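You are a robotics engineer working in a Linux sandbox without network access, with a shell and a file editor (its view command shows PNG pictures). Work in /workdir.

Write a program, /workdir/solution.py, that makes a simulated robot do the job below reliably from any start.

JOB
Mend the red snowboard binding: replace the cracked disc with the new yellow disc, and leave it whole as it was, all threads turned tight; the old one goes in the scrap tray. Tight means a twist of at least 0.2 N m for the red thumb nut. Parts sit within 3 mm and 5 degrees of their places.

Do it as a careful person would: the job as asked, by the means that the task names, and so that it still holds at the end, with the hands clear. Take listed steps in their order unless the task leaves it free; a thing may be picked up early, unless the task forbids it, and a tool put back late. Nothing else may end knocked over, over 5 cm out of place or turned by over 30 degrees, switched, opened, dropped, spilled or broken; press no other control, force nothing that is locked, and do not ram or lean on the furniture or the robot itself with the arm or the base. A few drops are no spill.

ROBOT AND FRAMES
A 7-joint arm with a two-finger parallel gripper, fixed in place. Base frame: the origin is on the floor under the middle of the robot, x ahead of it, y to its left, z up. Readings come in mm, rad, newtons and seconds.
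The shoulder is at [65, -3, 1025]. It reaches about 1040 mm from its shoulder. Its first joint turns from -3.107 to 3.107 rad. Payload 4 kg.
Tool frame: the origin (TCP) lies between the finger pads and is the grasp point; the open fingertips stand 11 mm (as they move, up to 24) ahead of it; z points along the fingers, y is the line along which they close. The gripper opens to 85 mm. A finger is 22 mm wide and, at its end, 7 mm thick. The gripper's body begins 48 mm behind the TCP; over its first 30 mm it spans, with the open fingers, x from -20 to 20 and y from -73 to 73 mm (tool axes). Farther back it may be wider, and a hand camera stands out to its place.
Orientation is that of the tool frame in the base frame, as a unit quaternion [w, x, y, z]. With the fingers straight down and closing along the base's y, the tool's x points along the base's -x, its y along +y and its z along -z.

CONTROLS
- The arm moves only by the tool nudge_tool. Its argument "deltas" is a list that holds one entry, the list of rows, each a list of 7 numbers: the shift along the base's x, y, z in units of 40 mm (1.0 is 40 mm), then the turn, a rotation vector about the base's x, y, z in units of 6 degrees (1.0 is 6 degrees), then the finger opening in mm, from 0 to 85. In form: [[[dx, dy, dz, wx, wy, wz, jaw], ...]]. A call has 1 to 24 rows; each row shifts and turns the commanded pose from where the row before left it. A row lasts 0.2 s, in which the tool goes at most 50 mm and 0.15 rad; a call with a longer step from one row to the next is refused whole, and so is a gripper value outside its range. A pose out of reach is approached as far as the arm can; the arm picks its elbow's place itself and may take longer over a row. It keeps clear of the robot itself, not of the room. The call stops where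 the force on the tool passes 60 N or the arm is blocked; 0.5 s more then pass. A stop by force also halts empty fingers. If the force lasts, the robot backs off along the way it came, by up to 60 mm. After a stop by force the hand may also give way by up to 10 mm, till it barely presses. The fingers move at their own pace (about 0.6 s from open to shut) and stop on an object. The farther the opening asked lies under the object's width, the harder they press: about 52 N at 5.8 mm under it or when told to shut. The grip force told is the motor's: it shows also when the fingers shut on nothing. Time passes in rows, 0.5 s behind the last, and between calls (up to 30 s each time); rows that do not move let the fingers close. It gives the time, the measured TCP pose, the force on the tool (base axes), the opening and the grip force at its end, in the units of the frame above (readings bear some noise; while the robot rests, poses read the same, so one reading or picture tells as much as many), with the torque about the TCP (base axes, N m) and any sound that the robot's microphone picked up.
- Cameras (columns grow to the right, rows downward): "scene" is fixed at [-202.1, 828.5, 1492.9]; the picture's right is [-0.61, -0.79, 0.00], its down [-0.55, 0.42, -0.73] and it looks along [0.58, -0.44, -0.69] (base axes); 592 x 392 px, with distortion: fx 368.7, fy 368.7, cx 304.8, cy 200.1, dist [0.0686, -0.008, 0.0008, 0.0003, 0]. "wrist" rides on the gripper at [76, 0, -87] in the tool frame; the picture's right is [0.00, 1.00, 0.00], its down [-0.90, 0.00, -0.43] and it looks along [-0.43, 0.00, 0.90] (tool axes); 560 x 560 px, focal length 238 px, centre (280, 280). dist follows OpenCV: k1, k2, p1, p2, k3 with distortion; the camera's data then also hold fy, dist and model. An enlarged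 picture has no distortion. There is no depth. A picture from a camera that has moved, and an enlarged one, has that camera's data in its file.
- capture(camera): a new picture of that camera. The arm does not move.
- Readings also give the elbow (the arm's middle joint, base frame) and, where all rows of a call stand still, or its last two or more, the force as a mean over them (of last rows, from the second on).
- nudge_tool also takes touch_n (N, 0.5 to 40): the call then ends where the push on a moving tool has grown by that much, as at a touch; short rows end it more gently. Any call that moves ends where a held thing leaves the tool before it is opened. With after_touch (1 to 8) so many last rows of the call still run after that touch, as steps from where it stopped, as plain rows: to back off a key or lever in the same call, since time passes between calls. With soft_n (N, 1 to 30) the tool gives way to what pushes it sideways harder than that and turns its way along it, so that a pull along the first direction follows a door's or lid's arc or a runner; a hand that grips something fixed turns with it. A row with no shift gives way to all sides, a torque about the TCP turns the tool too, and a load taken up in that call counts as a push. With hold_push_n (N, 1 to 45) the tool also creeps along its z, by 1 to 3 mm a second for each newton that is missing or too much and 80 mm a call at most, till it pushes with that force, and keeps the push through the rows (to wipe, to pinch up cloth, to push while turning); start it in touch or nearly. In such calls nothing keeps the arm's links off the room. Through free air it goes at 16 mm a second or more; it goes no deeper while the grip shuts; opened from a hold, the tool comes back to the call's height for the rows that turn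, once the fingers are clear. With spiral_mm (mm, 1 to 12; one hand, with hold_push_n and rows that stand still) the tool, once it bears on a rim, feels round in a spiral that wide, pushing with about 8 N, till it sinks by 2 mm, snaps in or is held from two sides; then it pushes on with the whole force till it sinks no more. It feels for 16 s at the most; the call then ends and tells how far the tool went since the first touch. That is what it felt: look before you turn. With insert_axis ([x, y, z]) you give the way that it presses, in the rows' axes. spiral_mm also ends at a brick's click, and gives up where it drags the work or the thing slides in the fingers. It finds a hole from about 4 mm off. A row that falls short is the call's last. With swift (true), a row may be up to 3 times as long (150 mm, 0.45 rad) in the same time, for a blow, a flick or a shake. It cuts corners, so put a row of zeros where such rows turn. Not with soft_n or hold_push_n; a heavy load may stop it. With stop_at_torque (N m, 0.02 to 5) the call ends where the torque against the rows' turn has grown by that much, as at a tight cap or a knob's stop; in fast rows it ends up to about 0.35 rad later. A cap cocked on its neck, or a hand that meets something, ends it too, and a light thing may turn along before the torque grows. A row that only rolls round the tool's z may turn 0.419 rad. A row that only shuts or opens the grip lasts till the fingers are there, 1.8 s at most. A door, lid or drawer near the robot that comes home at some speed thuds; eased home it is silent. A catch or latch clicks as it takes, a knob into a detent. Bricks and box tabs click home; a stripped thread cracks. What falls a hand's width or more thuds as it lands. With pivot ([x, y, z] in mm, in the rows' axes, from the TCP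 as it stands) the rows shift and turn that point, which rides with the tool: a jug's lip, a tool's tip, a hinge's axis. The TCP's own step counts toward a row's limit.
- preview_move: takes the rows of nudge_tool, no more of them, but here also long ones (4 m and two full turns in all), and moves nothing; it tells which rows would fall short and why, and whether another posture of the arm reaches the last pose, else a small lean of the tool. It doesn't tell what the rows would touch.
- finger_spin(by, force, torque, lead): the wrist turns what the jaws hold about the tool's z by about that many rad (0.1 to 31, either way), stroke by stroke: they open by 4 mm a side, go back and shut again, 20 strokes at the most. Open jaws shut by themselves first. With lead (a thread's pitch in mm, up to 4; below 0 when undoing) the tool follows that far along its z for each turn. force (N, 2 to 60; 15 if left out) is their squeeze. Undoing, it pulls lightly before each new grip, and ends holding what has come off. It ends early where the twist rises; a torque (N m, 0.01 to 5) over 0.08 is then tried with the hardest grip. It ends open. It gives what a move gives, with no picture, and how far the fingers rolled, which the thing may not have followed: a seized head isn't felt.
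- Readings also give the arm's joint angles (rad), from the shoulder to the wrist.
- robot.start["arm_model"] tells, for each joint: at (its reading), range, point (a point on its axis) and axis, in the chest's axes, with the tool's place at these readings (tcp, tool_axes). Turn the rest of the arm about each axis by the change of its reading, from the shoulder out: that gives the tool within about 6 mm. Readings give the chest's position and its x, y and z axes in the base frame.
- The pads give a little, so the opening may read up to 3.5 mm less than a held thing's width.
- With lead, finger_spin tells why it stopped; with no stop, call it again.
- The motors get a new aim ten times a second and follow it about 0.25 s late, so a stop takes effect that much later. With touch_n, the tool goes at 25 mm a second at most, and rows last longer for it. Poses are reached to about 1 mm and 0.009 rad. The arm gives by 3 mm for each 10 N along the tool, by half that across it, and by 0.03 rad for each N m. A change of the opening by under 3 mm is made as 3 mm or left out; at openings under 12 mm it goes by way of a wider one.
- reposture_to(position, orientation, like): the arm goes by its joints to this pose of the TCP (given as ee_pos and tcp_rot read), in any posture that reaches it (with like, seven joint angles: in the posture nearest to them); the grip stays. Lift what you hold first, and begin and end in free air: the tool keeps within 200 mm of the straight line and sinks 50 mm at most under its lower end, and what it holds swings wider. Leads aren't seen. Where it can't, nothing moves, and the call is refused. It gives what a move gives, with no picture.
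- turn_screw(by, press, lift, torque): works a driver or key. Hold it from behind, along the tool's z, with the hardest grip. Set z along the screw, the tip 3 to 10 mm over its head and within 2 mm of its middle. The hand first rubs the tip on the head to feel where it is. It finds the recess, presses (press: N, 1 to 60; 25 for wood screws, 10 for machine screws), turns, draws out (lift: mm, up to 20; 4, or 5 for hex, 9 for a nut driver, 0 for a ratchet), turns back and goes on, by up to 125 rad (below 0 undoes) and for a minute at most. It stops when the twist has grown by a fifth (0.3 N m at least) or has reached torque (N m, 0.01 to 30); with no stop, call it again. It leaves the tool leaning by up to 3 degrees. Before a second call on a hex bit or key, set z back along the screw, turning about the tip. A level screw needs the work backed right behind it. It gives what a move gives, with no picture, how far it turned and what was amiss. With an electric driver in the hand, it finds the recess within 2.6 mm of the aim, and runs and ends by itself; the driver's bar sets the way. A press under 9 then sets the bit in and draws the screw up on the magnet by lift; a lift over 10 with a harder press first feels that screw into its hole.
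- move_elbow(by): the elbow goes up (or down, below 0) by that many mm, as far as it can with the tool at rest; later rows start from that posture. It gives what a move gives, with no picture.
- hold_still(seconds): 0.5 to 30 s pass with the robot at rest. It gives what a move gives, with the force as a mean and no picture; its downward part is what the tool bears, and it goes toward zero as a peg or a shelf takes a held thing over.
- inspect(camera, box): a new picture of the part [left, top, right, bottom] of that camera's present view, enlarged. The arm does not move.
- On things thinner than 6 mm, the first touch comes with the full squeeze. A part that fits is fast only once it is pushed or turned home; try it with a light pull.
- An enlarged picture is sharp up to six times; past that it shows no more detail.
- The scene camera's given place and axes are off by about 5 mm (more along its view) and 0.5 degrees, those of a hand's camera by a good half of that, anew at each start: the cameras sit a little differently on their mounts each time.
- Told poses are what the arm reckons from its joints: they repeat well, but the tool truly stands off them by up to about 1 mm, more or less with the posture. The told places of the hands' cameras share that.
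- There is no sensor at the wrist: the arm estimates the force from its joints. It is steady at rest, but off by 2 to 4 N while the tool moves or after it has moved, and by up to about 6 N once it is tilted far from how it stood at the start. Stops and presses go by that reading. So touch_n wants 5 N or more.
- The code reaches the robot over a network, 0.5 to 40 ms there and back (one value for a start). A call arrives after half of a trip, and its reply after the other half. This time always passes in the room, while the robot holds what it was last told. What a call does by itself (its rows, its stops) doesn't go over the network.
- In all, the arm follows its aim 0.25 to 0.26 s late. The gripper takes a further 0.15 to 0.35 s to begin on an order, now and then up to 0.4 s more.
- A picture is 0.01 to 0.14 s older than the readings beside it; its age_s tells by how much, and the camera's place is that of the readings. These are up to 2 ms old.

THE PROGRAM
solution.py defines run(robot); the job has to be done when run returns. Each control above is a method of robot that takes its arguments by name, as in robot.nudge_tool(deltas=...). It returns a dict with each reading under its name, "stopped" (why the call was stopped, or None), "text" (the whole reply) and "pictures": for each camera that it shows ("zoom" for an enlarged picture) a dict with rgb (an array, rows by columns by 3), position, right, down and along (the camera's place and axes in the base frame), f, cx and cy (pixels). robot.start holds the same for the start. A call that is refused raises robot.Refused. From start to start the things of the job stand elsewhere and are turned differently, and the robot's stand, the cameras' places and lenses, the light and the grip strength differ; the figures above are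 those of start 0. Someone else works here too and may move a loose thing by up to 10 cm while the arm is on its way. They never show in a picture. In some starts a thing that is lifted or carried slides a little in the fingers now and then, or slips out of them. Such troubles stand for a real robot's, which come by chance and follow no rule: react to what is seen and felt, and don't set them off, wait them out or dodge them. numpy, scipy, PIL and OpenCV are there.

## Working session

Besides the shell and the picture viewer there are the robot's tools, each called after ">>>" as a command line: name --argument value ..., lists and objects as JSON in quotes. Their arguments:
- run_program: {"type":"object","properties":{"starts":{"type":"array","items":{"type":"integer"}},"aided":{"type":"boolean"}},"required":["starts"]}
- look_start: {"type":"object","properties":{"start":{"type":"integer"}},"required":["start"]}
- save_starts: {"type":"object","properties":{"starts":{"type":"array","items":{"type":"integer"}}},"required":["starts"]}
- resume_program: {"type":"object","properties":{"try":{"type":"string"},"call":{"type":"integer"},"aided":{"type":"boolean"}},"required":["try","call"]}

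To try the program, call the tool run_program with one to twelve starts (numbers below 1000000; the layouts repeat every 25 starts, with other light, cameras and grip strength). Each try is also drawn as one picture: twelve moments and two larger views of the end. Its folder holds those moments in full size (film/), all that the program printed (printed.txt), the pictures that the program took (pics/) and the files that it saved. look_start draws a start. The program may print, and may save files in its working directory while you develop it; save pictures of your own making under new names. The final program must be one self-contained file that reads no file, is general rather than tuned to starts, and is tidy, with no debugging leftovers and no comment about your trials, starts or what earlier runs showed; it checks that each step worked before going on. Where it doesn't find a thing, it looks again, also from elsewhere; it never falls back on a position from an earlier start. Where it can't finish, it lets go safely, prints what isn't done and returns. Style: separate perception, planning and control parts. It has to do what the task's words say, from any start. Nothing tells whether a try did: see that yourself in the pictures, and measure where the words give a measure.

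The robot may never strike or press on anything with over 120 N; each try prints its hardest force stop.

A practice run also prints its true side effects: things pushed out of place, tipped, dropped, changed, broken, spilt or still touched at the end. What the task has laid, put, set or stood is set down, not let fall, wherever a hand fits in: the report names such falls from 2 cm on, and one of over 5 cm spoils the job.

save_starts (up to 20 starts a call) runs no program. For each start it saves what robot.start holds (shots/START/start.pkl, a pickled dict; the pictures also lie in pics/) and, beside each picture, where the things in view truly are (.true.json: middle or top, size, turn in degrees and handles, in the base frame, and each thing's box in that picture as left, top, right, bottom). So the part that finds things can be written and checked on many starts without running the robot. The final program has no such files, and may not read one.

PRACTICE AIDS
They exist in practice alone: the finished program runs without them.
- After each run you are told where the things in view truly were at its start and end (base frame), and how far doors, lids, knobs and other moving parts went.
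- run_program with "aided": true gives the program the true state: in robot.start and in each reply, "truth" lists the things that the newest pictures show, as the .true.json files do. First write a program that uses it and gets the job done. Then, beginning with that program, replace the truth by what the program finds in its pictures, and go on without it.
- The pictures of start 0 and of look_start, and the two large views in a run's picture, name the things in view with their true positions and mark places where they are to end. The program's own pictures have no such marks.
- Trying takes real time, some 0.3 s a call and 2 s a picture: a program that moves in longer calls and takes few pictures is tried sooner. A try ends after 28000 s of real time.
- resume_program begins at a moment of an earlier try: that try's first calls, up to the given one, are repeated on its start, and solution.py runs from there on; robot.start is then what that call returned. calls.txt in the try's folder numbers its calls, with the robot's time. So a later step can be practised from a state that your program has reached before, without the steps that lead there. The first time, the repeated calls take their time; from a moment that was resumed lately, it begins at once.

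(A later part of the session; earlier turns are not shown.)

```bash
cd /workdir && cat src/g_arm.py src/e_eyes.py src/c_parts.py
```

```text
# ================================================================ control: the arm

class Arm:
    """Moves the tool and keeps the latest readings, all in the frame `self.frame`."""

    GIVE = np.array([0.15, 0.15, 0.3])      # mm per newton, in the tool's axes

    def __init__(self, robot):
        self.robot, self.frame, self.reply = robot, HOME, robot.start
        self.reach = Reach(np.add(self.reply["chest position"], (60, 0, 0)))
        self.aim, self.jaw, self.sounds = self.tool, 85.0, []

    @property
    def tool(self):
        pose = shift(*self.reply["ee_pos"])
        pose[:3, :3] = Rotation.from_quat(np.roll(self.reply["tcp_rot"], -1)).as_matrix()
        return inv(self.frame) @ pose

    @property
    def force(self):
        return self.frame[:3, :3].T @ self.reply["wrist_force"]

    @property
    def width(self):
        return float(self.reply["grip_width"])

    def reframe(self, frame):
        """Go over to a frame given in the present one."""
        self.frame, self.aim = self.frame @ frame, inv(frame) @ self.aim
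        self.reach.post = apply(inv(frame), self.reach.post)

    def note(self, reply):
        """Take in a reply; returns why the call ended early, or None."""
        self.reply = reply
        self.sounds += [line for line in reply["text"].splitlines() if line.startswith("heard")]
        if reply["stopped"]:
            self.aim = self.tool
            if "left the tool" in reply["stopped"]:
                raise Slipped
        return reply["stopped"]

    def heard(self, sound):
        return any(sound in line for line in self.sounds)

    def send(self, poses, **options):
        """Run through the poses; returns why that ended early, or None."""
        for first in range(0, len(poses), 24):
            rows = []
            for pose in poses[first:first + 24]:
                offset, turn = pose[:3, 3] - self.aim[:3, 3], rotvec(pose @ inv(self.aim))
                rows.append([*self.frame[:3, :3] @ offset / 40, *self.frame[:3, :3] @ turn / 6, self.jaw])
                self.aim = pose
            stopped = self.note(self.robot.nudge_tool(deltas=[np.array(rows).tolist()], **options))
            if stopped:
                return stopped
        return None

    def move(self, goal, step=20.0, **options):
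        return self.send(self.reach.route(self.aim, goal, step), **options)

    def rest(self, rows=2, **options):
        return self.send([self.aim] * rows, **options)

    def set_jaw(self, opening):
        self.jaw = float(opening)
        self.rest(1)

    def travel(self, corners, step):
        """Go through free air by way of these poses."""
        poses = []
        for start, corner in zip([self.aim] + corners, corners):
            poses += self.reach.route(start, corner, step) + [corner]
        if self.send(poses):
            self.move(raised(self.aim, 20))
            raise Trouble("something is in the arm's way")
        sag = self.reach.elbow_sag(self.tool, apply(inv(self.frame), self.reply["elbow"]))
        if sag > 30:
            self.note(self.robot.move_elbow(by=float(sag - 5)))
        if np.any(np.greater(apart(self.tool, self.aim), (3, 2))):
            self.settle(corners[-1])

    def settle(self, goal):
        """Come to a pose nearby in free air as exactly as the arm can."""
        self.move(goal)
        for _ in range(3):
            self.rest(1)
            if np.all(np.less(apart(self.tool, goal), (0.45, 0.3))):
                break
            error = inv(goal) @ self.tool
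            self.aim = goal @ screw(np.append(error[:3, 3], rotvec(error)) * (1 if apart(self.tool, goal)[0] > 2 else 0.75))
            self.move(goal)

    def feel(self, goal, force=7):
        """Go slowly toward a pose till something is touched; returns how far short of it the tool is."""
        self.move(goal, 4, touch_n=force)
        return apart(self.tool, goal)[0]

    def ease(self):
        """Give way till the tool no longer presses or pulls."""
        for _ in range(4):
            if length(self.force) < 6:
                break
            self.move(self.aim @ shift(*self.GIVE * (self.force @ self.aim[:3, :3])))
        self.aim = self.tool

    def press(self, most=50):
        """Push down ever harder till something snaps home; returns whether it did."""
        for wanted in (22, 32, 42, most, most, most):
            if self.heard("snap") or self.force[2] > most - 3:
                break
            if self.move(raised(self.aim, -max(wanted - self.force[2], 3) * 0.3), 3):
                break
        self.ease()
        return self.heard("snap")

    def is_held_down(self):
        """Try with a light pull whether what the fingers hold is fast."""
        start, height = self.aim, self.tool[2, 3]
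        self.move(raised(start, 5))
        if self.tool[2, 3] > height + 2.5:
            return False
        self.move(start)
        return True

    def roll_to(self, twist, rise=0.0, **options):
        """Roll the upright tool about its own axis to that twist, rising by `rise` first."""
        start, turn = raised(self.aim, rise), twist - self.reach.twist(self.aim)
        count = int(abs(turn) / 22) + 1
        return self.send([start] + [start @ rot_z(-turn * k / count) for k in range(1, count + 1)], **options)

    def tighten(self, torque):
        """Turn what lies between the fingers clockwise to that torque; returns whether it was reached."""
        for _ in range(4):
            self.note(self.robot.finger_spin(by=15, force=30, torque=torque, lead=PITCH))
            self.aim, self.jaw = self.tool, self.width
            if "torque asked for" in self.reply["text"]:
                return True
        return False
ON_LEVEL = [8, 8, 0.3, 0.3, 0.3, 8]
ANYHOW = [10, 10, 10, 15, 15, 15]
IN_FINGERS = [6, 0.7, 6, 2, 8, 2]
SURE = 0.7


def recognise(views, mesh, material, others, point, turns, spread, level=None, tries=4):
    """The best pose of a mesh near a point, starting from the given turns, and how well it agrees."""
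    fits = [fit(views, mesh, pose, others, spread, mesh.radius / 8 + 2)[:2]
            for _, pose in guesses(views, mesh, material, others, point, turns, level)[:tries]]
    return max(fits, key=lambda found: found[1])


def find_binding(view, mesh, level, allowed):
    """The pose of the whole binding standing at about that level, or None."""
    found = [guesses([view], mesh, RED, [], point, yaws(360), level + mesh.middle[2])[0]
             for point in spots(view, mesh, RED, [], level + mesh.middle[2], allowed)]
    likeness, pose = max(found, key=lambda guess: guess[0], default=(0, None))
    return fit([view], mesh, pose, [], [20, 20, 10, 0.05, 0.05, 10], 15)[0] if likeness > 0.55 else None


def find_in_hand(view, mesh, pose, others):
    """The pose of a held mesh that may have slid and swung from `pose`, and how well it agrees."""
    best = (pose, 0.0)
    for swing in (0, 7, -7, 15, -15):
        for slide in (0, 7):
            start = shift(0, 0, -slide) @ view.tool @ rot_y(swing) @ inv(view.tool) @ pose
            found = fit([view], mesh, start, others, IN_FINGERS, 5, pivot=view.tool)[:2]
            best = max(best, found, key=lambda found: found[1])
            if best[1] > SURE:
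                return best
    return best


def grey_balance(views, bodies):
    """Gains for red, green and blue that make the grey surfaces look grey."""
    colours = []
    for view in views:
        grid = pixel_grid(view.size / 2, 6, 45)
        colours.append(view.sample(grid)[Cover(view, bodies + view.hand()).chart(grid) == GREY, :3])
    grey = np.median(np.vstack(colours), axis=0)
    return grey.mean() / grey


def camera_pose(picture):
    pose = shift(*picture["position"])
    pose[:3, :3] = np.transpose([picture["right"], picture["down"], picture["along"]])
    return pose


class Eyes:
    """Takes pictures and knows where they were taken from."""

    def __init__(self, arm):
        self.arm, self.lens = arm, arm.robot.start["pictures"]["wrist"]
        self.mount = inv(arm.tool) @ camera_pose(self.lens)
        self.balance = np.ones(3)

    def scene(self):
        picture = self.arm.robot.capture(camera="scene")["pictures"]["scene"]
        return View(picture, inv(self.arm.frame) @ camera_pose(picture))

    def wrist(self, points=None, spare=12):
        """The hand camera's whole view, or an enlargement of the points with some mm to spare."""
        self.arm.rest(1)
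        camera = self.arm.tool @ self.mount
        if points is None:
            reply = self.arm.robot.capture(camera="wrist")
        else:
            reply = self.arm.robot.inspect(camera="wrist", box=self.box(apply(inv(camera), points), spare))
        picture = reply["pictures"]["wrist" if points is None else "zoom"]
        return View(picture, camera, self.balance, self.arm.tool, self.arm.width)

    def box(self, local, spare):
        """A square of the view round points given in the camera's frame."""
        size = min(np.shape(self.lens["rgb"])[:2])
        scale = self.lens["f"] / np.maximum(local[:, 2:], 30)
        pixels = local[:, :2] * scale + (self.lens["cx"], self.lens["cy"])
        low, high = np.clip((pixels - spare * scale).min(0), 0, size), np.clip((pixels + spare * scale).max(0), 0, size)
        side = int(np.clip((high - low).max(), size / 6, size - 2))
        corner = np.clip((low + high - side) / 2, 0, size - side).astype(int).tolist()
        return corner + [corner[0] + side, corner[1] + side]
def mirrored(rows):
    """A series of points from the plane y = 0 outward, completed by its mirror image."""
    rows = np.array(rows, float)
    return np.vstack([rows[:0:-1] * (1, -1, 1), rows])


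TABLE = -32.0
STRAP_X, HIGHBACK_X, SOCKET_Y = -34.8, 39.3, 62.5
STUD_X, FLANGE_TOP, BAR_TOP, NUT_HEIGHT, PITCH = 25.0, 7.7, 17.0, 10.0, 1.0
WALL = 3.9
HIGHBACK_FOOT = mirrored([(90.4, 0, 35.5), (89.4, 12.7, 35.5), (86.7, 25.8, 35.5), (81.8, 37.8, 35.5),
                          (75.7, 47.9, 35.5), (68.2, 55.7, 35.5), (58.8, 61.8, 35.5), (46.8, 64.2, 35.5)])
HIGHBACK_RIM = mirrored([(106.4, 0, 136.6), (105.2, 12.7, 136.6), (101.8, 24.7, 136.2), (94.5, 36.7, 128.4),
                         (83.9, 47.1, 105.9), (68.4, 57.4, 67.8), (62.4, 60.5, 58.2), (45.8, 64.7, 55.8)])


def tabs(x):
    return [block(x, side * SOCKET_Y, 8.8, 1.8, 18.2, 44.2, DARK) for side in (-1, 1)]


def baseplate_mesh():
    solids = [prism(rounded(4.2, 0, 90.4, 52.3, 21.2, 4), 0, 5, DARK)]
    for side in (-1, 1):
        solids.append(block(2.2, side * 53.8, 61.5, 5.7, 5, 17, DARK))
        for x in (STRAP_X, HIGHBACK_X):
            solids += [block(x, side * SOCKET_Y, 13.8, 6.3, 17.8, 32.8, RED),
                       block(x, side * SOCKET_Y, 9.7, 2.6, 31.8, 32.85, SLOT),
                       block(x, side * SOCKET_Y, 13.8, 6.3, 5, 17.8, DARK)]
    for x in (-64.2, 68.2):
        solids.append(loft([[(u, v, z) for u, v in circle(x, radius, 3)]
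                            for z, radius in ((5, 4), (10.6, 4), (14, 1.9))], RED))
    return Mesh(solids)


def highback_mesh():
    foot, rim = HIGHBACK_FOOT, HIGHBACK_RIM
    out = WALL * unit(np.cross(np.gradient(foot, axis=0), (0, 0, 1)))
    cushion = block(-2.05, 0, 2.05, 15.2, 0, 58.3, GREY, shift(92.3, 0, 74.3) @ rot_y(9.2))
    return Mesh([loft(np.stack([foot, rim, rim - out, foot - out], 1), RED), cushion] + tabs(HIGHBACK_X))


def strap_mesh():
    knots = mirrored([(22.2, 0, 93.9), (21.2, 16.5, 92.4), (18.8, 31.8, 87.8), (15.6, 44.6, 80.6),
                      (12.5, 54.9, 70.9), (9.5, 62.2, 57.5), (8.7, 64.5, 44.3)])
    edge = CubicSpline(np.arange(13), knots)(np.linspace(0, 12, 25))
    half, arch = edge * (1, 0, 0), edge * (0, 1, 1) + (STRAP_X, 0, 0)
    inward = 7.1 * unit(np.cross(np.gradient(arch, axis=0), (1, 0, 0)))
    band = loft(np.stack([arch - half, arch + half, arch + half + inward, arch - half + inward], 1), RED)
    buckles = [block(0, 0, 6.8, 11.3, -2.3, 2.3, METAL, shift(STRAP_X, side * 55.9, 73.9) @ rot_x(-side * 49.1))
               for side in (-1, 1)]
    return Mesh([band] + buckles + tabs(STRAP_X))


def footbed_mesh():
    widths = [(-83.4, 23.6), (-69.4, 37.6), (-44.8, 37.7), (-14.5, 26.4), (30, 26.4), (59.1, 30.4), (82.2, 27.8),
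              (92.8, 12.6)]
    sole = loft([[(x, -y, 28.9), (x, y, 28.9), (x, y, 33.9), (x, -y, 33.9)] for x, y in widths], GREY)
    stripes = [block(x, 0, 1.6, 20.1, 33, 34, RED) for x in (-68.3, -60.3, -52.3, 51.8, 59.8)]
    return Mesh([sole, block(-67, 0, 13.6, 21.8, 5, 28.9, GREY), block(68.3, 0, 12.8, 21.7, 5, 28.9, GREY)] + stripes)


def disc_mesh(material):
    holes = [prism(circle(side * STUD_X, 3.4, 3), BAR_TOP - 1, BAR_TOP + 0.15, DARK) for side in (-1, 1)]
    return Mesh([prism(circle(0, 43.9, 10), 5.3, FLANGE_TOP, material), prism(circle(0, 38), 0.5, 5.3, material),
                 prism(rounded(0, 0, 40.4, 15.3, 15.3), FLANGE_TOP, BAR_TOP + 0.1, material)] + holes)


def nut_mesh():
    return Mesh([prism(circle(0, 12), 0, NUT_HEIGHT, RED), prism(circle(0, 3.2, 3), -0.05, NUT_HEIGHT + 0.05, SLOT)])


def studs_mesh():
    return Mesh([prism(circle(side * STUD_X, 2.6, 3), 0, 23, METAL) for side in (-1, 1)])


def tray_mesh():
    """The tray with its walls drawn in, since only its brim makes a sharp outline."""
    foot, brim, lip, floor = (np.insert(rounded(0, 0, 75 - inset, 62.5 - inset, radius, 3), 2, z, axis=1)
                              for inset, radius, z in ((15, 4, 0), (0, 12, 23.5), (3, 9, 23.5), (14, 4, 4)))
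    sections = np.stack([foot, brim, lip, floor], 1)
    return Mesh([loft([foot, floor], PALE), loft(sections[:7], PALE), loft(sections[[6, 7, 8, 9, 10, 11, 0]], PALE)])


def bench_mesh():
    """The snowboard with its painted sun and its clamps, and the bulk of the blue binding."""
    nose = np.array([(0, 0, 98.5), (160, 0, 100), (345, 0, 110), (380, 5, 109), (410, 14, 98), (435, 24, 68), (452, 36, 15)])
    sections = np.vstack([nose[:0:-1] * (-1, 1, 1), nose]) - (160, 0, 0)
    solids = [loft([[(-x, y, z - 10), (x, y, z - 10), (x, y, z), (-x, y, z)] for y, z, x in sections], DECK),
              prism(circle(0, 37), 0, 1.5, YELLOW, shift(44, 190, 0)),
              block(4, -320, 91, 69, 0, 34, DECK), block(STRAP_X, -320, 22, 65, 0, 94, DECK),
              block(85, -320, 22, 55, 0, 137, DECK), block(55, -320, 25, 65, 0, 60, DECK)]
    return Mesh(solids + [block(x, y, 16, 18, TABLE, 12, DECK) for x in (-116, 116) for y in (141, -461)])


def tip_reach(jaw):
    """How far the fingertips stand ahead of the TCP at this opening."""
    return 11 + 57.15 * (np.sqrt(1 - (jaw / 114.3 - 0.094) ** 2) - 0.76)


@lru_cache(maxsize=None)
def hand_mesh(jaw, spare=0):
    """The gripper at this opening in the tool frame, with some mm to spare all round."""
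    y, z = jaw / 2, tip_reach(jaw)
    solids = [block(0, 0, 23 + spare, 39 + spare, -100, spare - 48, HAND)]
    links = [(z - 10 + 4 * spare, 8, y + 6, y + 9 + 3 * spare), (z - 28, 14, y + 5, y + 21), (z - 38, 20, y + 4, y + 32),
             (-62, 20, min(y + 4, 5), max(y + 34, 60)), (-100, 20, 5, 73)]
    for side in (-1, 1):
        solids.append(block(0, side * (y + 3.5 + spare / 2), 11 + spare, 3.5 + spare, z - 38, z + spare, HAND))
        solids.append(loft([[(i * (x + spare), side * edge, h) for i, edge in
                             ((-1, inner), (1, inner), (1, outer + 2 * spare), (-1, outer + 2 * spare))]
                            for h, x, inner, outer in links], HAND))
    return Mesh(solids)


def wrist_mesh():
    """The camera and the arm's last links, in the tool frame."""
    return Mesh([block(50, 0, 50, 46, -130, -72, HAND), prism(circle(0, 50, 3), -360, -80, HAND)])
```

```bash
cd /workdir && cat src/b_mesh.py src/d_vision.py
```

```text
# ================================================================ shapes of the parts

OPEN_AIR, RED, YELLOW, BEIGE, PALE, DARK, GREY, METAL, SLOT, DECK, HAND = range(11)


class Mesh:
    """Closed triangle surfaces with a material for each triangle, and their edges."""

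    def __init__(self, solids):
        self.solids = solids
        points, faces, materials = [], [], []
        count = 0
        for solid_points, solid_faces, material in solids:
            points.append(solid_points)
            faces.append(solid_faces + count)
            materials.append(np.full(len(solid_faces), material))
            count += len(solid_points)
        self.points = np.vstack(points)
        self.faces = np.vstack(faces)
        self.materials = np.concatenate(materials)
        sides = np.sort(self.faces[:, [0, 1, 1, 2, 2, 0]].reshape(-1, 2), axis=1)
        order = np.lexsort(sides.T)
        self.edges = sides[order[::2]]
        self.edge_faces = order.reshape(-1, 2) // 3
        self.middle = (self.points.min(0) + self.points.max(0)) / 2
        self.radius = float(np.linalg.norm(self.points - self.middle, axis=1).max())

    @cached_property
    def cloud(self):
        """Points all over the surface, about 3 mm apart."""
        points = []
        for a, b, c in self.points[self.faces]:
            u, v = (np.linspace(0, 1, int(length(side) / 2.5) + 2) for side in (b - a, c - a))
            u, v = np.meshgrid(u, v)
            points += [a + np.outer(u[u + v <= 1], b - a) + np.outer(v[u + v <= 1], c - a),
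                       np.linspace(b, c, int(length(c - b) / 2.5) + 2)]
        points = np.vstack(points)
        cells = np.round(points / 2.5).astype(np.int64) @ (1, 1 << 12, 1 << 24)
        return points[np.unique(cells, return_index=True)[1]]


def joined(bodies):
    """One mesh made of several placed ones."""
    return Mesh([(apply(pose, points), faces, material)
                 for mesh, pose in bodies for points, faces, material in mesh.solids])


def loft(rings, material):
    """The solid through a series of convex rings with equally many corners."""
    rings = np.asarray(rings, float)
    count, corners = rings.shape[:2]
    index = np.arange(count * corners).reshape(count, corners)
    after = np.roll(index, -1, axis=1)
    faces = [np.stack([index[:-1], after[:-1], after[1:]], -1).reshape(-1, 3),
             np.stack([index[:-1], after[1:], index[1:]], -1).reshape(-1, 3)]
    for k in range(1, corners - 1):
        faces.append([index[0, [0, k + 1, k]], index[-1, [0, k, k + 1]]])
    faces = np.vstack(faces)
    points = rings.reshape(-1, 3)
    if np.linalg.det(points[faces]).sum() < 0:
        faces = faces[:, ::-1]
    return points, faces, material


def prism(outline, bottom, top, material, pose=np.eye(4)):
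    return loft([apply(pose, [(x, y, z) for x, y in outline]) for z in (bottom, top)], material)


def block(x, y, half_x, half_y, bottom, top, material, pose=np.eye(4)):
    outline = [(x + i * half_x, y + j * half_y) for i, j in ((-1, -1), (1, -1), (1, 1), (-1, 1))]
    return prism(outline, bottom, top, material, pose)


def rounded(x, y, half_x, half_y, radius, steps=6):
    """Outline of a rectangle with round corners."""
    outline = []
    for quarter, (i, j) in enumerate(((1, 1), (-1, 1), (-1, -1), (1, -1))):
        for angle in np.radians(90 * quarter + 90 * (np.arange(steps) + 0.5) / steps):
            outline.append((x + i * (half_x - radius) + radius * np.cos(angle),
                            y + j * (half_y - radius) + radius * np.sin(angle)))
    return outline


def circle(x, radius, steps=6):
    return rounded(x, 0, radius, radius, radius, steps)


# ================================================================ perception: pictures and model fits

HUES = {RED: 3, YELLOW: 4, BEIGE: 5, PALE: 6}


def hue_scores(rgb):
    """How red, yellow, beige and pale each pixel is, from 0 to 1."""
    r, g, b = np.moveaxis(rgb, -1, 0)
    red = (r - g - np.abs(g - b)) / (r + 25)
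    yellow = (g - b - 0.6 * np.abs(r - g)) / (np.maximum(r, g) + 25)
    beige = np.minimum(yellow * 2.2, (0.42 - yellow) * 4)
    light = np.maximum(np.maximum(r, g), b)
    pale = np.minimum((np.minimum(np.minimum(r, g), b) / (light + 1) - 0.74) / 0.1, (light - 100) / 40)
    return np.clip(np.dstack([red / 0.45, (yellow - 0.1) / 0.25, beige / 0.35, pale]), 0, 1)


class View:
    """A picture with its pinhole camera; `tool` and `jaw` tell where the hand stood in it."""

    def __init__(self, picture, pose, balance=(1, 1, 1), tool=None, jaw=None):
        self.pose, self.tool, self.jaw = pose, tool, jaw
        self.f = float(picture["f"])
        self.centre = np.array([picture["cx"], picture["cy"]], float) - 0.5
        rgb = np.asarray(picture["rgb"])[..., :3]
        if picture.get("dist") is not None:
            lens = np.array([[self.f, 0, self.centre[0]], [0, picture.get("fy", self.f), self.centre[1]], [0, 0, 1]])
            plain = lens.copy()
            plain[1, 1] = self.f
            rgb = cv2.undistort(rgb, lens, np.array(picture["dist"], float), None, plain)
        rgb = cv2.GaussianBlur(rgb.astype(np.float32), (0, 0), 0.6) * np.float32(balance)
        self.image = np.dstack([rgb, hue_scores(rgb)]).astype(np.float32)
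        self.size = np.array(rgb.shape[1::-1])

    def hue(self, material):
        return self.image[..., HUES[material]]

    def pixels(self, local):
        """Pixels of points given in the camera's frame."""
        return local[..., :2] / np.maximum(local[..., 2:], 1e-3) * self.f + self.centre

    def project(self, points):
        return self.pixels(apply(inv(self.pose), points))

    def rays(self, pixels):
        flat = (np.asarray(pixels, float) - self.centre) / self.f
        return np.concatenate([flat, np.ones(flat.shape[:-1] + (1,))], -1)

    def on_level(self, pixels, z):
        """Where the pixels' rays meet the level z."""
        rays = self.rays(pixels) @ self.pose[:3, :3].T
        return self.pose[:3, 3] + rays * (z - self.pose[2, 3]) / np.minimum(rays[..., 2:], -1e-3)

    def scale(self, point):
        """Pixels per mm at that point."""
        return self.f / max(apply(inv(self.pose), point)[2], 20)

    def holds(self, pixels, margin=0):
        return np.all((pixels >= margin) & (pixels <= self.size - 1 - margin), axis=-1)

    def sample(self, pixels):
        """Colour and hue scores at an array (n, m, 2) of pixel places."""
        where = np.asarray(pixels, np.float32)
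        return np.dstack([cv2.remap(part, where, None, cv2.INTER_LINEAR, borderMode=cv2.BORDER_REPLICATE)
                          for part in (self.image[..., :3], self.image[..., 3:])])

    def hand(self):
        return [] if self.tool is None else [(hand_mesh(round(self.jaw), 1), self.tool)]


class Cover:
    """Tells which surface of a set of placed meshes a camera's rays meet first."""

    def __init__(self, view, bodies):
        corners, materials = [np.zeros((0, 3, 3))], [np.zeros(0, int)]
        for mesh, pose in bodies:
            triangles = apply(inv(view.pose) @ pose, mesh.points)[mesh.faces]
            facing = np.linalg.det(triangles) < -1e-6
            corners.append(triangles[facing])
            materials.append(mesh.materials[facing])
        corners = np.concatenate(corners)
        self.view = view
        self.materials = np.append(np.concatenate(materials), OPEN_AIR)
        self.walls = np.cross(corners, np.roll(corners, -1, axis=1)).astype(np.float32)
        self.volumes = np.linalg.det(corners).astype(np.float32)

    def first(self, pixels):
        """Depth and material of the nearest surface at each pixel."""
        rays = self.view.rays(pixels).astype(np.float32)
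        a, b, c = (rays @ self.walls[:, k].T for k in range(3))
        depth = np.full((len(rays), len(self.materials)), 1e6, np.float32)
        depth[:, -1] = 1e5
        row, face = np.nonzero((a <= 0) & (b <= 0) & (c <= 0))
        depth[row, face] = self.volumes[face] / np.minimum(a[row, face] + b[row, face] + c[row, face], -1e-6)
        nearest = depth.argmin(1)
        return depth[np.arange(len(rays)), nearest], self.materials[nearest]

    def chart(self, grid):
        """The material seen at each point of a grid of pixels."""
        parts = np.array_split(grid.reshape(-1, 2), grid.size // 8000 + 1)
        return np.concatenate([self.first(part)[1] for part in parts]).reshape(grid.shape[:2])


class Outline:
    """Points on the visible contours of one placed mesh, and the picture's edges next to them."""

    def __init__(self, view, mesh, pose, cover, spacing=4.0):
        local = apply(inv(view.pose) @ pose, mesh.points)
        facing = np.linalg.det(local[mesh.faces]) < 0
        pair = facing[mesh.edge_faces]
        chosen = (pair[:, 0] != pair[:, 1]) & (local[mesh.edges, 2].min(1) > 15)
        edges = mesh.edges[chosen]
        faces = np.where(pair[chosen, 0], mesh.edge_faces[chosen, 0], mesh.edge_faces[chosen, 1])
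        flat = view.pixels(local)
        along = flat[edges[:, 1]] - flat[edges[:, 0]]
        normals = unit(along[:, ::-1] * (1, -1))
        inward = flat[mesh.faces[faces]].mean(1) - flat[edges[:, 0]]
        normals *= np.where((normals * inward).sum(1) > 0, -1, 1)[:, None]
        ends = np.concatenate([[0], np.cumsum(np.minimum(np.linalg.norm(along, axis=1), 600))])
        marks = np.arange(spacing / 2, ends[-1], max(spacing, ends[-1] / 900))
        which = np.searchsorted(ends, marks) - 1
        share = ((marks - ends[which]) / np.diff(ends)[which])[:, None]
        seen = local[edges[which, 0]] * (1 - share) + local[edges[which, 1]] * share
        pixels, normals = view.pixels(seen), normals[which]
        outside = cover.first(pixels + 2.5 * normals)
        keep = (view.holds(pixels, 4) & (cover.first(pixels)[0] > seen[:, 2] - 0.7)
                & (outside[1] != HAND) & (outside[1] != mesh.materials[faces[which]])
                & ((outside[0] > seen[:, 2] - 8) | (outside[1] == OPEN_AIR)))
        self.view, self.ends, self.share = view, edges[which][keep], share[keep]
        self.points = mesh.points[self.ends[:, 0]] * (1 - self.share) + mesh.points[self.ends[:, 1]] * self.share
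        self.pixels, self.normals = pixels[keep], normals[keep]
        self.inside, self.outside = mesh.materials[faces[which]][keep], outside[1][keep]
        self.hued = np.isin(self.inside, list(HUES)) | np.isin(self.outside, list(HUES))
        self.hued &= self.inside != SLOT
        self.found = np.zeros(len(self.points), bool)
        self.targets = self.pixels

    def search(self, reach):
        """Find each point's edge within `reach` pixels: by hue where a side has one, else by contrast."""
        if not len(self.points):
            return self
        step = 0.5 if reach <= 8 else 1.0
        gap = 2
        offsets = np.arange(-round(reach / step) - 3 * gap, round(reach / step) + 3 * gap + 1) * step
        line = self.pixels[:, None] + self.normals[:, None] * offsets[:, None]
        across = self.normals[:, None, ::-1] * (1, -1)
        profile = sum(self.view.sample(line + k * across) for k in (-1.2, 0, 1.2)) / 3
        contrast = np.linalg.norm(profile[:, gap:-3 * gap, :3] - profile[:, 3 * gap:-gap, :3], axis=2)
        drop = profile[:, :-4 * gap] - profile[:, 4 * gap:]
        offsets = offsets[2 * gap:-2 * gap]
        strength = contrast / (25 + 0.3 * profile[:, 2 * gap:-2 * gap, :3].max(2))
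        for side, sign in ((self.outside, -1), (self.inside, 1)):
            for material, channel in HUES.items():
                rows = self.hued & (side == material)
                strength[rows] = sign * drop[rows, :, channel]
        rows = np.arange(len(strength))
        best = (strength * np.exp(-0.5 * (offsets / reach) ** 2)).argmax(1)
        near = np.abs(offsets - offsets[best, None]) <= 1.6
        peak = np.where(near, contrast, 0).argmax(1)
        inner = np.clip(peak, 1, len(offsets) - 2)
        before, top, after = (contrast[rows, inner + k] for k in (-1, 0, 1))
        fraction = np.clip(0.5 * (after - before) / np.maximum(2 * top - before - after, 1e-3), -1, 1)
        self.targets = self.pixels + self.normals * (offsets[inner] + fraction * step)[:, None]
        self.found = (strength[rows, best] > 0.2) & (peak == inner) & (self.hued | (reach <= 4))
        return self

    def misses(self, in_camera):
        """Pixel distances to the found edges if the mesh has this pose in the camera's frame."""
        return ((self.view.pixels(apply(in_camera, self.points)) - self.targets) * self.normals).sum(1)


def solve(residuals, values, spread, scale, rounds=3):
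    """Robust Gauss-Newton; `spread` is how far each unknown is expected to lie from zero."""
    values, prior = np.array(values, float), np.diag(1 / np.square(spread))
    for _ in range(rounds):
        now = residuals(values)
        slopes = np.stack([(residuals(values + 0.01 * axis) - now) / 0.01 for axis in np.eye(len(values))], 1)
        weights = 1 / (1 + (now / scale) ** 2) / max(scale, 1.5) ** 2
        values -= np.linalg.solve(slopes.T @ (slopes * weights[:, None]) + prior,
                                  slopes.T @ (weights * now) + prior @ values)
    return values


def fit(views, mesh, pose, others, spread, reach, pivot=None, camera_spread=None):
    """Move a mesh from `pose` until its outlines lie on the pictures' edges, up to `reach` mm away.

    `spread` tells how far it may shift and turn in the frame `pivot`; with `camera_spread` the
    views' camera is moved on its mount as well.  Gives the pose, the share of the outline that
    agrees, and the camera's correction.
    """
    pivot = shift(*apply(pose, mesh.middle)) if pivot is None else pivot
    relative, cameras = inv(pivot) @ pose, [view.pose for view in views]
    spread = np.concatenate([spread, camera_spread or []])
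    values = np.zeros(len(spread))

    def split(values):
        return pivot @ screw(values[:6]) @ relative, screw(values[6:]) if camera_spread else HOME

    def misses(values):
        pose, mount = split(values)
        return np.concatenate([outline.misses(inv(camera @ mount) @ pose)[outline.found]
                               for outline, camera in zip(outlines, cameras)])

    reaches = [reach * 0.6 ** step for step in range(12) if reach * 0.6 ** step > 1] + [1, 1]
    for reach in reaches:
        outlines, widths = [], []
        for view in views:
            widths.append(max(3.0, reach * view.scale(pivot[:3, 3])))
            cover = Cover(view, [(mesh, pose)] + others + view.hand())
            outlines.append(Outline(view, mesh, pose, cover).search(widths[-1]))
        if sum(outline.found.sum() for outline in outlines) < 12:
            return pose, 0.0, HOME
        values = solve(misses, values, spread, max(widths) / 4)
        pose, mount = split(values)
        for view, camera in zip(views, cameras):
            view.pose = camera @ mount
    agrees = [(outline.found & (np.abs(outline.misses(inv(view.pose) @ pose)) < width / 2))[outline.hued]
              for outline, view, width in zip(outlines, views, widths)]
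    agrees = np.concatenate(agrees)
    return pose, float(agrees.sum() / (len(agrees) + 5)), mount


def pixel_grid(middle, pitch, count):
    steps = np.arange(-count, count + 1) * pitch
    return np.stack(np.meshgrid(middle[0] + steps, middle[1] + steps), -1)


def grown(mask, radius):
    disc = cv2.getStructuringElement(cv2.MORPH_ELLIPSE, (2 * radius + 1,) * 2)
    return cv2.dilate(mask.astype(np.uint8), disc).astype(np.float32)


def unexplained(view, material, others, grid, pitch):
    """On a grid of pixels: the hue that neither known things nor the hand account for, and where one can tell."""
    chart = Cover(view, others + view.hand()).chart(grid)
    known = np.isin(chart, (material, HAND, DECK) if material == PALE else (material, HAND))
    clear = (1 - grown(known, 1)) * view.holds(grid)
    hue = cv2.GaussianBlur(view.hue(material), (0, 0), max(pitch / 2.5, 0.3))
    return cv2.remap(hue, grid.astype(np.float32), None, cv2.INTER_LINEAR) * clear, clear


def spots(view, mesh, material, others, level, allowed, count=4):
    """Points at about that level where the view shows most of the hue unexplained."""
    pitch = 3
    grid = pixel_grid(view.size / 2, pitch, view.size.max() // (2 * pitch))
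    hue = unexplained(view, material, others, grid, pitch)[0]
    points = view.on_level(grid, level)
    hue = np.where(allowed(points) & (hue > 0.45), hue, 0)
    found = []
    for _ in range(count):
        row, column = np.unravel_index(cv2.GaussianBlur(hue, (0, 0), 3).argmax(), hue.shape)
        near = np.linalg.norm(points - points[row, column], axis=2) < mesh.radius
        if hue[near].sum() < 2:
            break
        found.append(np.average(points[near], axis=0, weights=hue[near]))
        hue[near] = 0
    return found


class Matcher:
    """Slides the picture of a mesh over the hue that one view shows round a point."""

    def __init__(self, view, mesh, material, others, point):
        self.view, self.mesh, self.material, self.point = view, mesh, material, point
        self.pitch = max(1.25 * mesh.radius * view.scale(point) / 36, 0.7)
        self.count = int(1.25 * mesh.radius * view.scale(point) / self.pitch) + 4
        self.grid = pixel_grid(view.project(point), self.pitch, 2 * self.count)
        self.hue, self.clear = unexplained(view, material, others, self.grid, self.pitch)

    def best(self, turn):
        """For the mesh turned this way: the best likeness, 0 to 1, and the ray on which its middle then lies."""
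        inner = slice(self.count, -self.count)
        pose = shift(*self.point) @ turn @ shift(*-self.mesh.middle)
        chart = Cover(self.view, [(self.mesh, pose)]).chart(self.grid[inner, inner])
        shape = cv2.GaussianBlur((chart == self.material).astype(np.float32), (0, 0), 0.6)
        shared, shown, round_it = (cv2.matchTemplate(image, template, cv2.TM_CCORR) for image, template in (
            (self.hue, shape), (self.clear, shape), (self.hue, grown(chart != OPEN_AIR, 4))))
        likeness = 2 * shared / (0.75 * shown + 0.25 * shape.sum() + round_it + 3)
        row, column = np.unravel_index(likeness.argmax(), likeness.shape)
        ray = self.view.pose[:3, :3] @ self.view.rays(self.grid[row + self.count, column + self.count])
        return float(likeness[row, column]), unit(ray)


def guesses(views, mesh, material, others, point, turns, level=None):
    """Poses near a point for each of the turns, the likeliest first; `level` is the height of the mesh's middle."""
    matchers = [Matcher(view, mesh, material, others, point) for view in views]
    found = []
    for turn in turns:
        scores, rays = zip(*(matcher.best(turn) for matcher in matchers))
        across = [np.eye(3) - np.outer(ray, ray) for ray in rays]
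        upright = np.diag([0, 0, 1e-3 if level is None else 1e3])
        middle = np.linalg.solve(sum(across) + upright, sum(plane @ view.pose[:3, 3] for plane, view in zip(across, views))
                                 + upright @ (0, 0, point[2] if level is None else level))
        found.append((float(np.mean(scores)), shift(*middle) @ turn @ shift(*-mesh.middle)))
    return sorted(found, key=lambda guess: -guess[0])
```

```bash
cd /workdir && cat dev/dbg.py dev/core.py dev/ed.py dev/t3.py dev/layouts.py dev/mk.sh
```

```text
# ---- debugging harness (never part of the final program)
import pickle, time, functools, traceback
np.set_printoptions(suppress=True, linewidth=200, precision=1)
LOG=open('log.txt','w')
DBG = dict(job=None, n=0, truth={}, depth=0, t0=time.time())
def pp(P): return 'None' if P is None else f"{P[:3,3].round(1)}{rotvec(P).round(1)}".replace('  ',' ')
def say(*a):
    j=DBG['job']; print(f"[{j.arm.reply['time_s']:.0f}]"+' '*DBG['depth'],*a,flush=True,file=LOG)
def state():
    a=DBG['job'].arm; lean,fac=lean_and_facing(a.tool)
    return f"p={a.tool[:3,3]} l={lean[:2].round()} f={fac:.0f} F={a.force.round()} w={a.width}"
TN={'strap':'red strap','highback':'red highback','footbed':'red-striped footbed','thumb nut':'red thumb nut','cracked disc':'cracked disc','yellow disc':'yellow disc','scrap tray':'bind scrap','baseplate':'red baseplate'}
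def true_of(part):
    a=DBG['job'].arm; out=[]
    for x in DBG['truth'] or []:
        if x['name'].startswith(TN.get(part.name,'?')):
            out.append((apply(inv(a.frame),x.get('centre',x.get('top'))),x))
    if not out or part.pose is None: return ''
    c,x=min(out,key=lambda o:length(o[0]-part.middle))
    return f"TRUTH-err {(part.middle-c).round(1)} dyaw {wrap(heading((a.frame@part.pose)[:3,0])-x.get('yaw',0),90):.1f} tilt {tilt_of(part.pose):.1f}/{x.get('tilt')}"
class Spy:
    def __init__(s,r): s.r=r; s.start=r.start; s.Refused=r.Refused
    def __getattr__(s,n):
        f=getattr(s.r,n)
        def g(**k):
            r=f(**k)
            if r.get('truth') and n in('capture','inspect'):
                t=r['truth']; DBG['truth']=t['things'] if isinstance(t,dict) else t
            if n=='move_elbow': say('move_elbow',k,np.degrees(r['joint angles']).round())
            if n not in('capture','inspect','preview_move'):
                ex=[l[:130] for l in r['text'].split('\n') if l and not l.startswith(('time_s','ee_pos','tcp_rot','wrist_','grip_w','grasp_f','joint a','elbow','chest','truth','joints allow','mean force','stops so far'))]; ex=[l.split('; the commanded')[0].replace('changed by as much as was asked','touch') for l in ex]
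                if ex and DBG['job']: print(f"[{r['time_s']:.0f}]"+' '*DBG['depth'],'  !',' | '.join(ex).replace('the force on the tool','F'),flush=True,file=LOG)
            return r
        return g
def overlay(views,bodies,name):
    ims=[]
    for v in views:
        im=np.ascontiguousarray((255*(np.clip(v.image[...,:3],0,255)/255)**.8).astype(np.uint8))
        cov=Cover(v,bodies+v.hand())
        if bodies:
            o=Outline(v,*bodies[0],cov)
            for q in o.pixels: cv2.circle(im,tuple(q.round().astype(int).tolist()),1,(0,255,0),-1)
        ims.append(im)
    cv2.imwrite(name+'.jpg',np.hstack(ims)[...,::-1],[cv2.IMWRITE_JPEG_QUALITY,80])
def dump(tag,views,mesh,pose,others,**extra):
    DBG['n']+=1; name=f"{DBG['n']:03d}_{tag}"; j=DBG['job']
    overlay(views,([(mesh,pose)] if pose is not None else [])+list(others),name)
    pickle.dump(dict(views=[dict(pic=v.pic,pose=v.pose,tool=v.tool,jaw=v.jaw,balance=v.balance) for v in views],pose=pose,frame=j.arm.frame,post=j.reach.post,
        parts=[(p.name,p.pose) for p in j.bench.parts],truth=DBG['truth'],load=j.load and j.load.name,**extra),open(name+'.pkl','wb'))
    return name[:3]
_vi=View.__init__
def _v(s,picture,pose,balance=(1,1,1),tool=None,jaw=None): _vi(s,picture,pose,balance,tool,jaw); s.pic=picture; s.balance=balance; DBG['view']=s
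View.__init__=_v
_fit=fit
def fit(*a,**k):
    r=_fit(*a,**k); DBG['fit']=(a[0],a[1],r[0],a[3],r[1],a[2]); return r
_rec=recognise
def recognise(views,mesh,material,others,point,*a,**k):
    t=time.time(); r=_rec(views,mesh,material,others,point,*a,**k); say('recognise',dump('rec',views,mesh,r[0],others,point=point,material=material),np.round(point),pp(r[0]),round(r[1],2),f'{time.time()-t:.0f}s'); return r
_fih=find_in_hand
def find_in_hand(view,mesh,pose,others):
    r=_fih(view,mesh,pose,others); d=inv(view.tool)@r[0]@inv(pose)@view.tool
    say('in-hand',dump('hand',[view],mesh,r[0],others,start=pose),'moved',pp(d),round(r[1],2)); return r
_spots=spots
def spots(view,mesh,material,others,*a,**k):
    r=_spots(view,mesh,material,others,*a,**k)
    if DBG['job'] and not DBG.get('quiet'): say('spots',dump('spots',[view],mesh,None,[],material=material),[p.round().tolist() for p in r])
    return r
def trace(cls,name,after=None,before=True):
    if not hasattr(cls,name): return
    f=getattr(cls,name)
    @functools.wraps(f)
    def g(s,*a,**k):
        if before: say(name,*[x.name for x in a if isinstance(x,Part)])
        DBG['depth']+=1
        try: r=f(s,*a,**k)
        except Exception as e:
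            DBG['depth']-=1
            if not getattr(e,'said',0): say('EXC in',name,repr(e),state()); e.said=1
            raise
        DBG['depth']-=1
        if after: after(s,r,*a)
        return r
    setattr(cls,name,g)
def _conf(s,r,part,*a):
    if 'fit' in DBG and part.pose is not None:
        v,m,p,o,ag,p0=DBG['fit']; say('confirm',part.name,dump('conf',v,m,p,o,start=p0),r,round(ag,2),'moved',np.round(apart(p,p0,m.middle),1),pp(p),true_of(part))
def _cal(s,r,*a):
    v,m,p,o,ag,p0=DBG['fit']; say('calibrate',dump('cal',v,m,HOME,o),pp(p),round(ag,2),'post',s.reach.post.round(),'z',s.arm.frame[2,3].round(2),true_of(s.bench.baseplate))
trace(Worker,'calibrate',_cal,False); trace(Worker,'confirm',_conf,False)
trace(Worker,'search',lambda s,r,p,*a:say('found',pp(p.pose),true_of(p))); trace(Worker,'bring')
trace(Worker,'take',lambda s,r,p,t:say('take',r,'cost',round(t.cost),state(),'goal',pp(t.goal)),False)
trace(Worker,'sight_load',lambda s,r:say('  load',pp(s.load.pose),true_of(s.load)),False)
trace(Worker,'let_go',lambda s,r,*a:say('let go',state()),False)
for n in ('press','is_held_down','tighten','feel'): trace(Arm,n,lambda s,r,*a,n=n:say(n,np.round(r,1) if n=='feel' else r,state()),False)
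def _tr(s,r,*a):
    sag=s.reach.elbow_sag(s.tool,apply(inv(s.frame),s.reply['elbow']))
    if sag>20: say('sag',round(sag),np.degrees(s.reply['joint angles']).round(),state())
trace(Arm,'travel',_tr,False)
trace(Worker,'find_tray',lambda s,r:say('tray',pp(s.bench.tray.pose),true_of(s.bench.tray)))
trace(Job,'lower_into',lambda s,r,*a:say('lower_into',r,state()),False)
_ji=Job.__init__
def _j(s,robot): _ji(s,robot); DBG['job']=s
Job.__init__=_j
_run=run
def run(robot):
    try: _run(Spy(robot))
    except Exception: traceback.print_exc(); traceback.print_exc(file=LOG)
    print('real',round(time.time()-DBG['t0']),'cpu',round(time.process_time()))
import sys, types, glob, pickle
sys.path.insert(0,'/workdir/dev')
import numpy as np, cv2
np.set_printoptions(suppress=True, precision=2, linewidth=200)
S=types.ModuleType('S')
exec(compile(''.join(open(f).read() for f in sorted(glob.glob('/workdir/src/*.py'))),'S','exec'),S.__dict__)
def draw(view, bodies, scale=1, outl=None, hand=False):
    im=(255*(np.clip(view.image[...,:3],0,255)/255)**.75).astype(np.uint8)
    im=cv2.resize(im,None,fx=scale,fy=scale,interpolation=cv2.INTER_CUBIC)
    cov=S.Cover(view,list(bodies)+view.hand())
    for m,p in bodies:
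        o=S.Outline(view,m,p,cov)
        for q,h in zip(o.pixels,o.hued): cv2.circle(im,tuple(((q+.5)*scale-.5).round().astype(int).tolist()),1 if scale>1 else 0,(0,255,0) if h else (0,255,255),-1)
    if hand:
        g=np.stack(np.meshgrid(np.arange(0,560,5),np.arange(0,560,5)),-1).reshape(-1,2)
        for q in g[cov.first(g)[1]==S.HAND]: cv2.circle(im,tuple((q*scale).astype(int).tolist()),0,(255,0,255),-1)
    return im
def sheet(ims, cols=3, f='/workdir/pics/m.png'):
    h=max(i.shape[0] for i in ims); w=max(i.shape[1] for i in ims)
    W=np.zeros((h*((len(ims)+cols-1)//cols),w*cols,3),np.uint8)
    for k,i in enumerate(ims): W[(k//cols)*h:(k//cols)*h+i.shape[0],(k%cols)*w:(k%cols)*w+i.shape[1]]=i
    cv2.imwrite(f,W[...,::-1])

MOUNT=np.eye(4); MOUNT[:3,:3]=np.array([[0,1,0],[-.9029,0,-.4299],[-.4299,0,.9029]]).T; MOUNT[:3,3]=76.3,0,-86.8
def told(pic):
    C=np.eye(4); C[:3,:3]=np.array([pic['right'],pic['down'],pic['along']]).T; C[:3,3]=pic['position']; return C
def load(f,mount=MOUNT,frame=np.eye(4),balance=(1,1,1)):
    d=pickle.load(open(f,'rb')); T=S.inv(frame)@d['tool']
    scene=d['pic']['rgb'].shape[0]!=560
    v=S.View(d['pic'],S.inv(d['frame']@frame)@told(d['pic']) if scene else T@mount,balance,T,d['jaw']); v.d=d; return v
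def pp(P): return f"{P[:3,3].round(2)} {S.rotvec(P).round(2)}"
def case(f):
    d=pickle.load(open(f,'rb')); d['V']=[S.View(v['pic'],v['pose'],v['balance'],v['tool'],v['jaw']) for v in d['views']]
    b=S.Bench()
    for p,(n,pose) in zip(b.parts,d['parts']): p.pose=pose
    d['bench']=b; d['T']={x['name']:x for x in d['truth'] or []}; return d
def sub(p,a,b):
    p='/workdir/'+p; t=open(p).read(); assert t.count(a)==1,(p,a,t.count(a)); open(p,'w').write(t.replace(a,b))
def between(p,a,b,new):
    p='/workdir/'+p; t=open(p).read(); i=t.index(a); j=t.index(b,i) if b else len(t); open(p,'w').write(t[:i]+new+t[j:])
from core import *
import time
from layouts import layout
b=S.Bench(); t=time.time(); [p.mesh.cloud for p in b.parts]; print('clouds',time.time()-t,[len(p.mesh.cloud) for p in b.parts],len(S.hand_mesh(48).cloud))
for k in range(13):
    T=layout(k); bp=T['red baseplate']; yaw=bp['yaw']+90
    s=np.array(T['red highback']['centre'][:2])-bp['centre'][:2]; yaw+=180*round((S.heading(s)-yaw)/180)
    F=S.shift(*bp['centre'][:2],772)@S.rot_z(yaw)@S.shift(-4.2,0,0); post=S.apply(S.inv(F),(60,0,1025))
    b=S.Bench(); R=S.Reach(post); P=S.Planner(b,R); out=[]; t=time.time()
    y=T.get('yellow disc'); tr=T.get('bind scrap')
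    if y: b.new_disc.pose=S.shift(*S.apply(S.inv(F),y['centre'])[:2],-32.5)@S.rot_z(y['yaw']+90-yaw)
    if tr: b.tray.pose=S.shift(*S.apply(S.inv(F),tr['top'])[:2],-32)@S.rot_z(tr['yaw']-yaw)
    def do(p,goals):
        r=P.transfer(p,p.pose,goals)
        if r is None: out.append(p.name[:4]+' NONE'); p.pose=goals[0]; return
        w=P.way(S.raised(p.pose,p.entry+4 if p.fast else 12)@r.grip.pose,S.raised(r.goal,12 if p.fast else p.entry+10)@r.grip.pose,r.grip.width,p,r.grip.pose)
        out.append(f"{p.name[:4]} {r.cost:.0f} z{(w[0]@S.inv(r.grip.pose))[2,3]-max(p.pose[2,3],r.goal[2,3]):.0f}"+('!' if max(R.strain(x) for x in w)==np.inf else '')); p.pose=r.goal; p.fast=False
    for p in (b.strap,b.highback,b.footbed,*b.nuts): do(p,[p.park])
    if tr: do(b.old_disc,[b.tray.pose@S.shift(0,0,3.5)@S.rot_z(a) for a in range(0,360,30)])
    else: b.old_disc.pose=None
    if y: do(b.new_disc,b.new_disc.homes)
    for p in (*b.nuts,b.footbed,b.highback,b.strap): do(p,p.homes)
    print(k,post[:2].round(),out,round(time.time()-t,1))
import json, pickle, numpy as np
def layout(k):
    T={}
    for c in ('wrist','scene'):
        for t in json.load(open(f'/workdir/shots/{k}/pics/000_{c}.true.json'))['things']: T[t['name']]=t
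    return T
if __name__=='__main__':
    for k in range(13):
        T=layout(k); b=T['red baseplate']; yaw=b['yaw']+90
        s=np.array(T['red highback']['centre'][:2])-b['centre'][:2]; a=np.degrees(np.arctan2(s[1],s[0]))
        yaw=yaw+180*round((a-yaw)/180); c,sn=np.cos(np.radians(yaw)),np.sin(np.radians(yaw)); R=np.array([[c,-sn],[sn,c]])
        O=np.array(b['centre'][:2])-R@[4.2,0]; f=lambda p:(R.T@(np.array(p[:2])-O)).round().tolist()
        y=T.get('yellow disc'); t=T.get('bind scrap'); st=pickle.load(open(f'/workdir/shots/{k}/start.pkl','rb'))
        print(k,O.round(),yaw,'robot',f([60,0]),'disc',y and (f(y['centre']),y['yaw']+90-yaw,round(np.hypot(y['centre'][0]-60,y['centre'][1]))),'tray',t and (f(t['top']),t['yaw']-yaw),'tcp',f(st['ee_pos']),st['ee_pos'][2],st['joint angles'][6],st['chest position'][2])
#!/bin/bash
# mk.sh [files] : sources + given dev files -> solution.py
cd /workdir; python3 - "$@" <<'P'
import sys,glob
t='\n\n'.join(open(f).read().strip('\n')+'\n' for f in sorted(glob.glob('src/*.py'))+sys.argv[1:])
open('solution.py','w').write(t); compile(t,'solution.py','exec')
P
```

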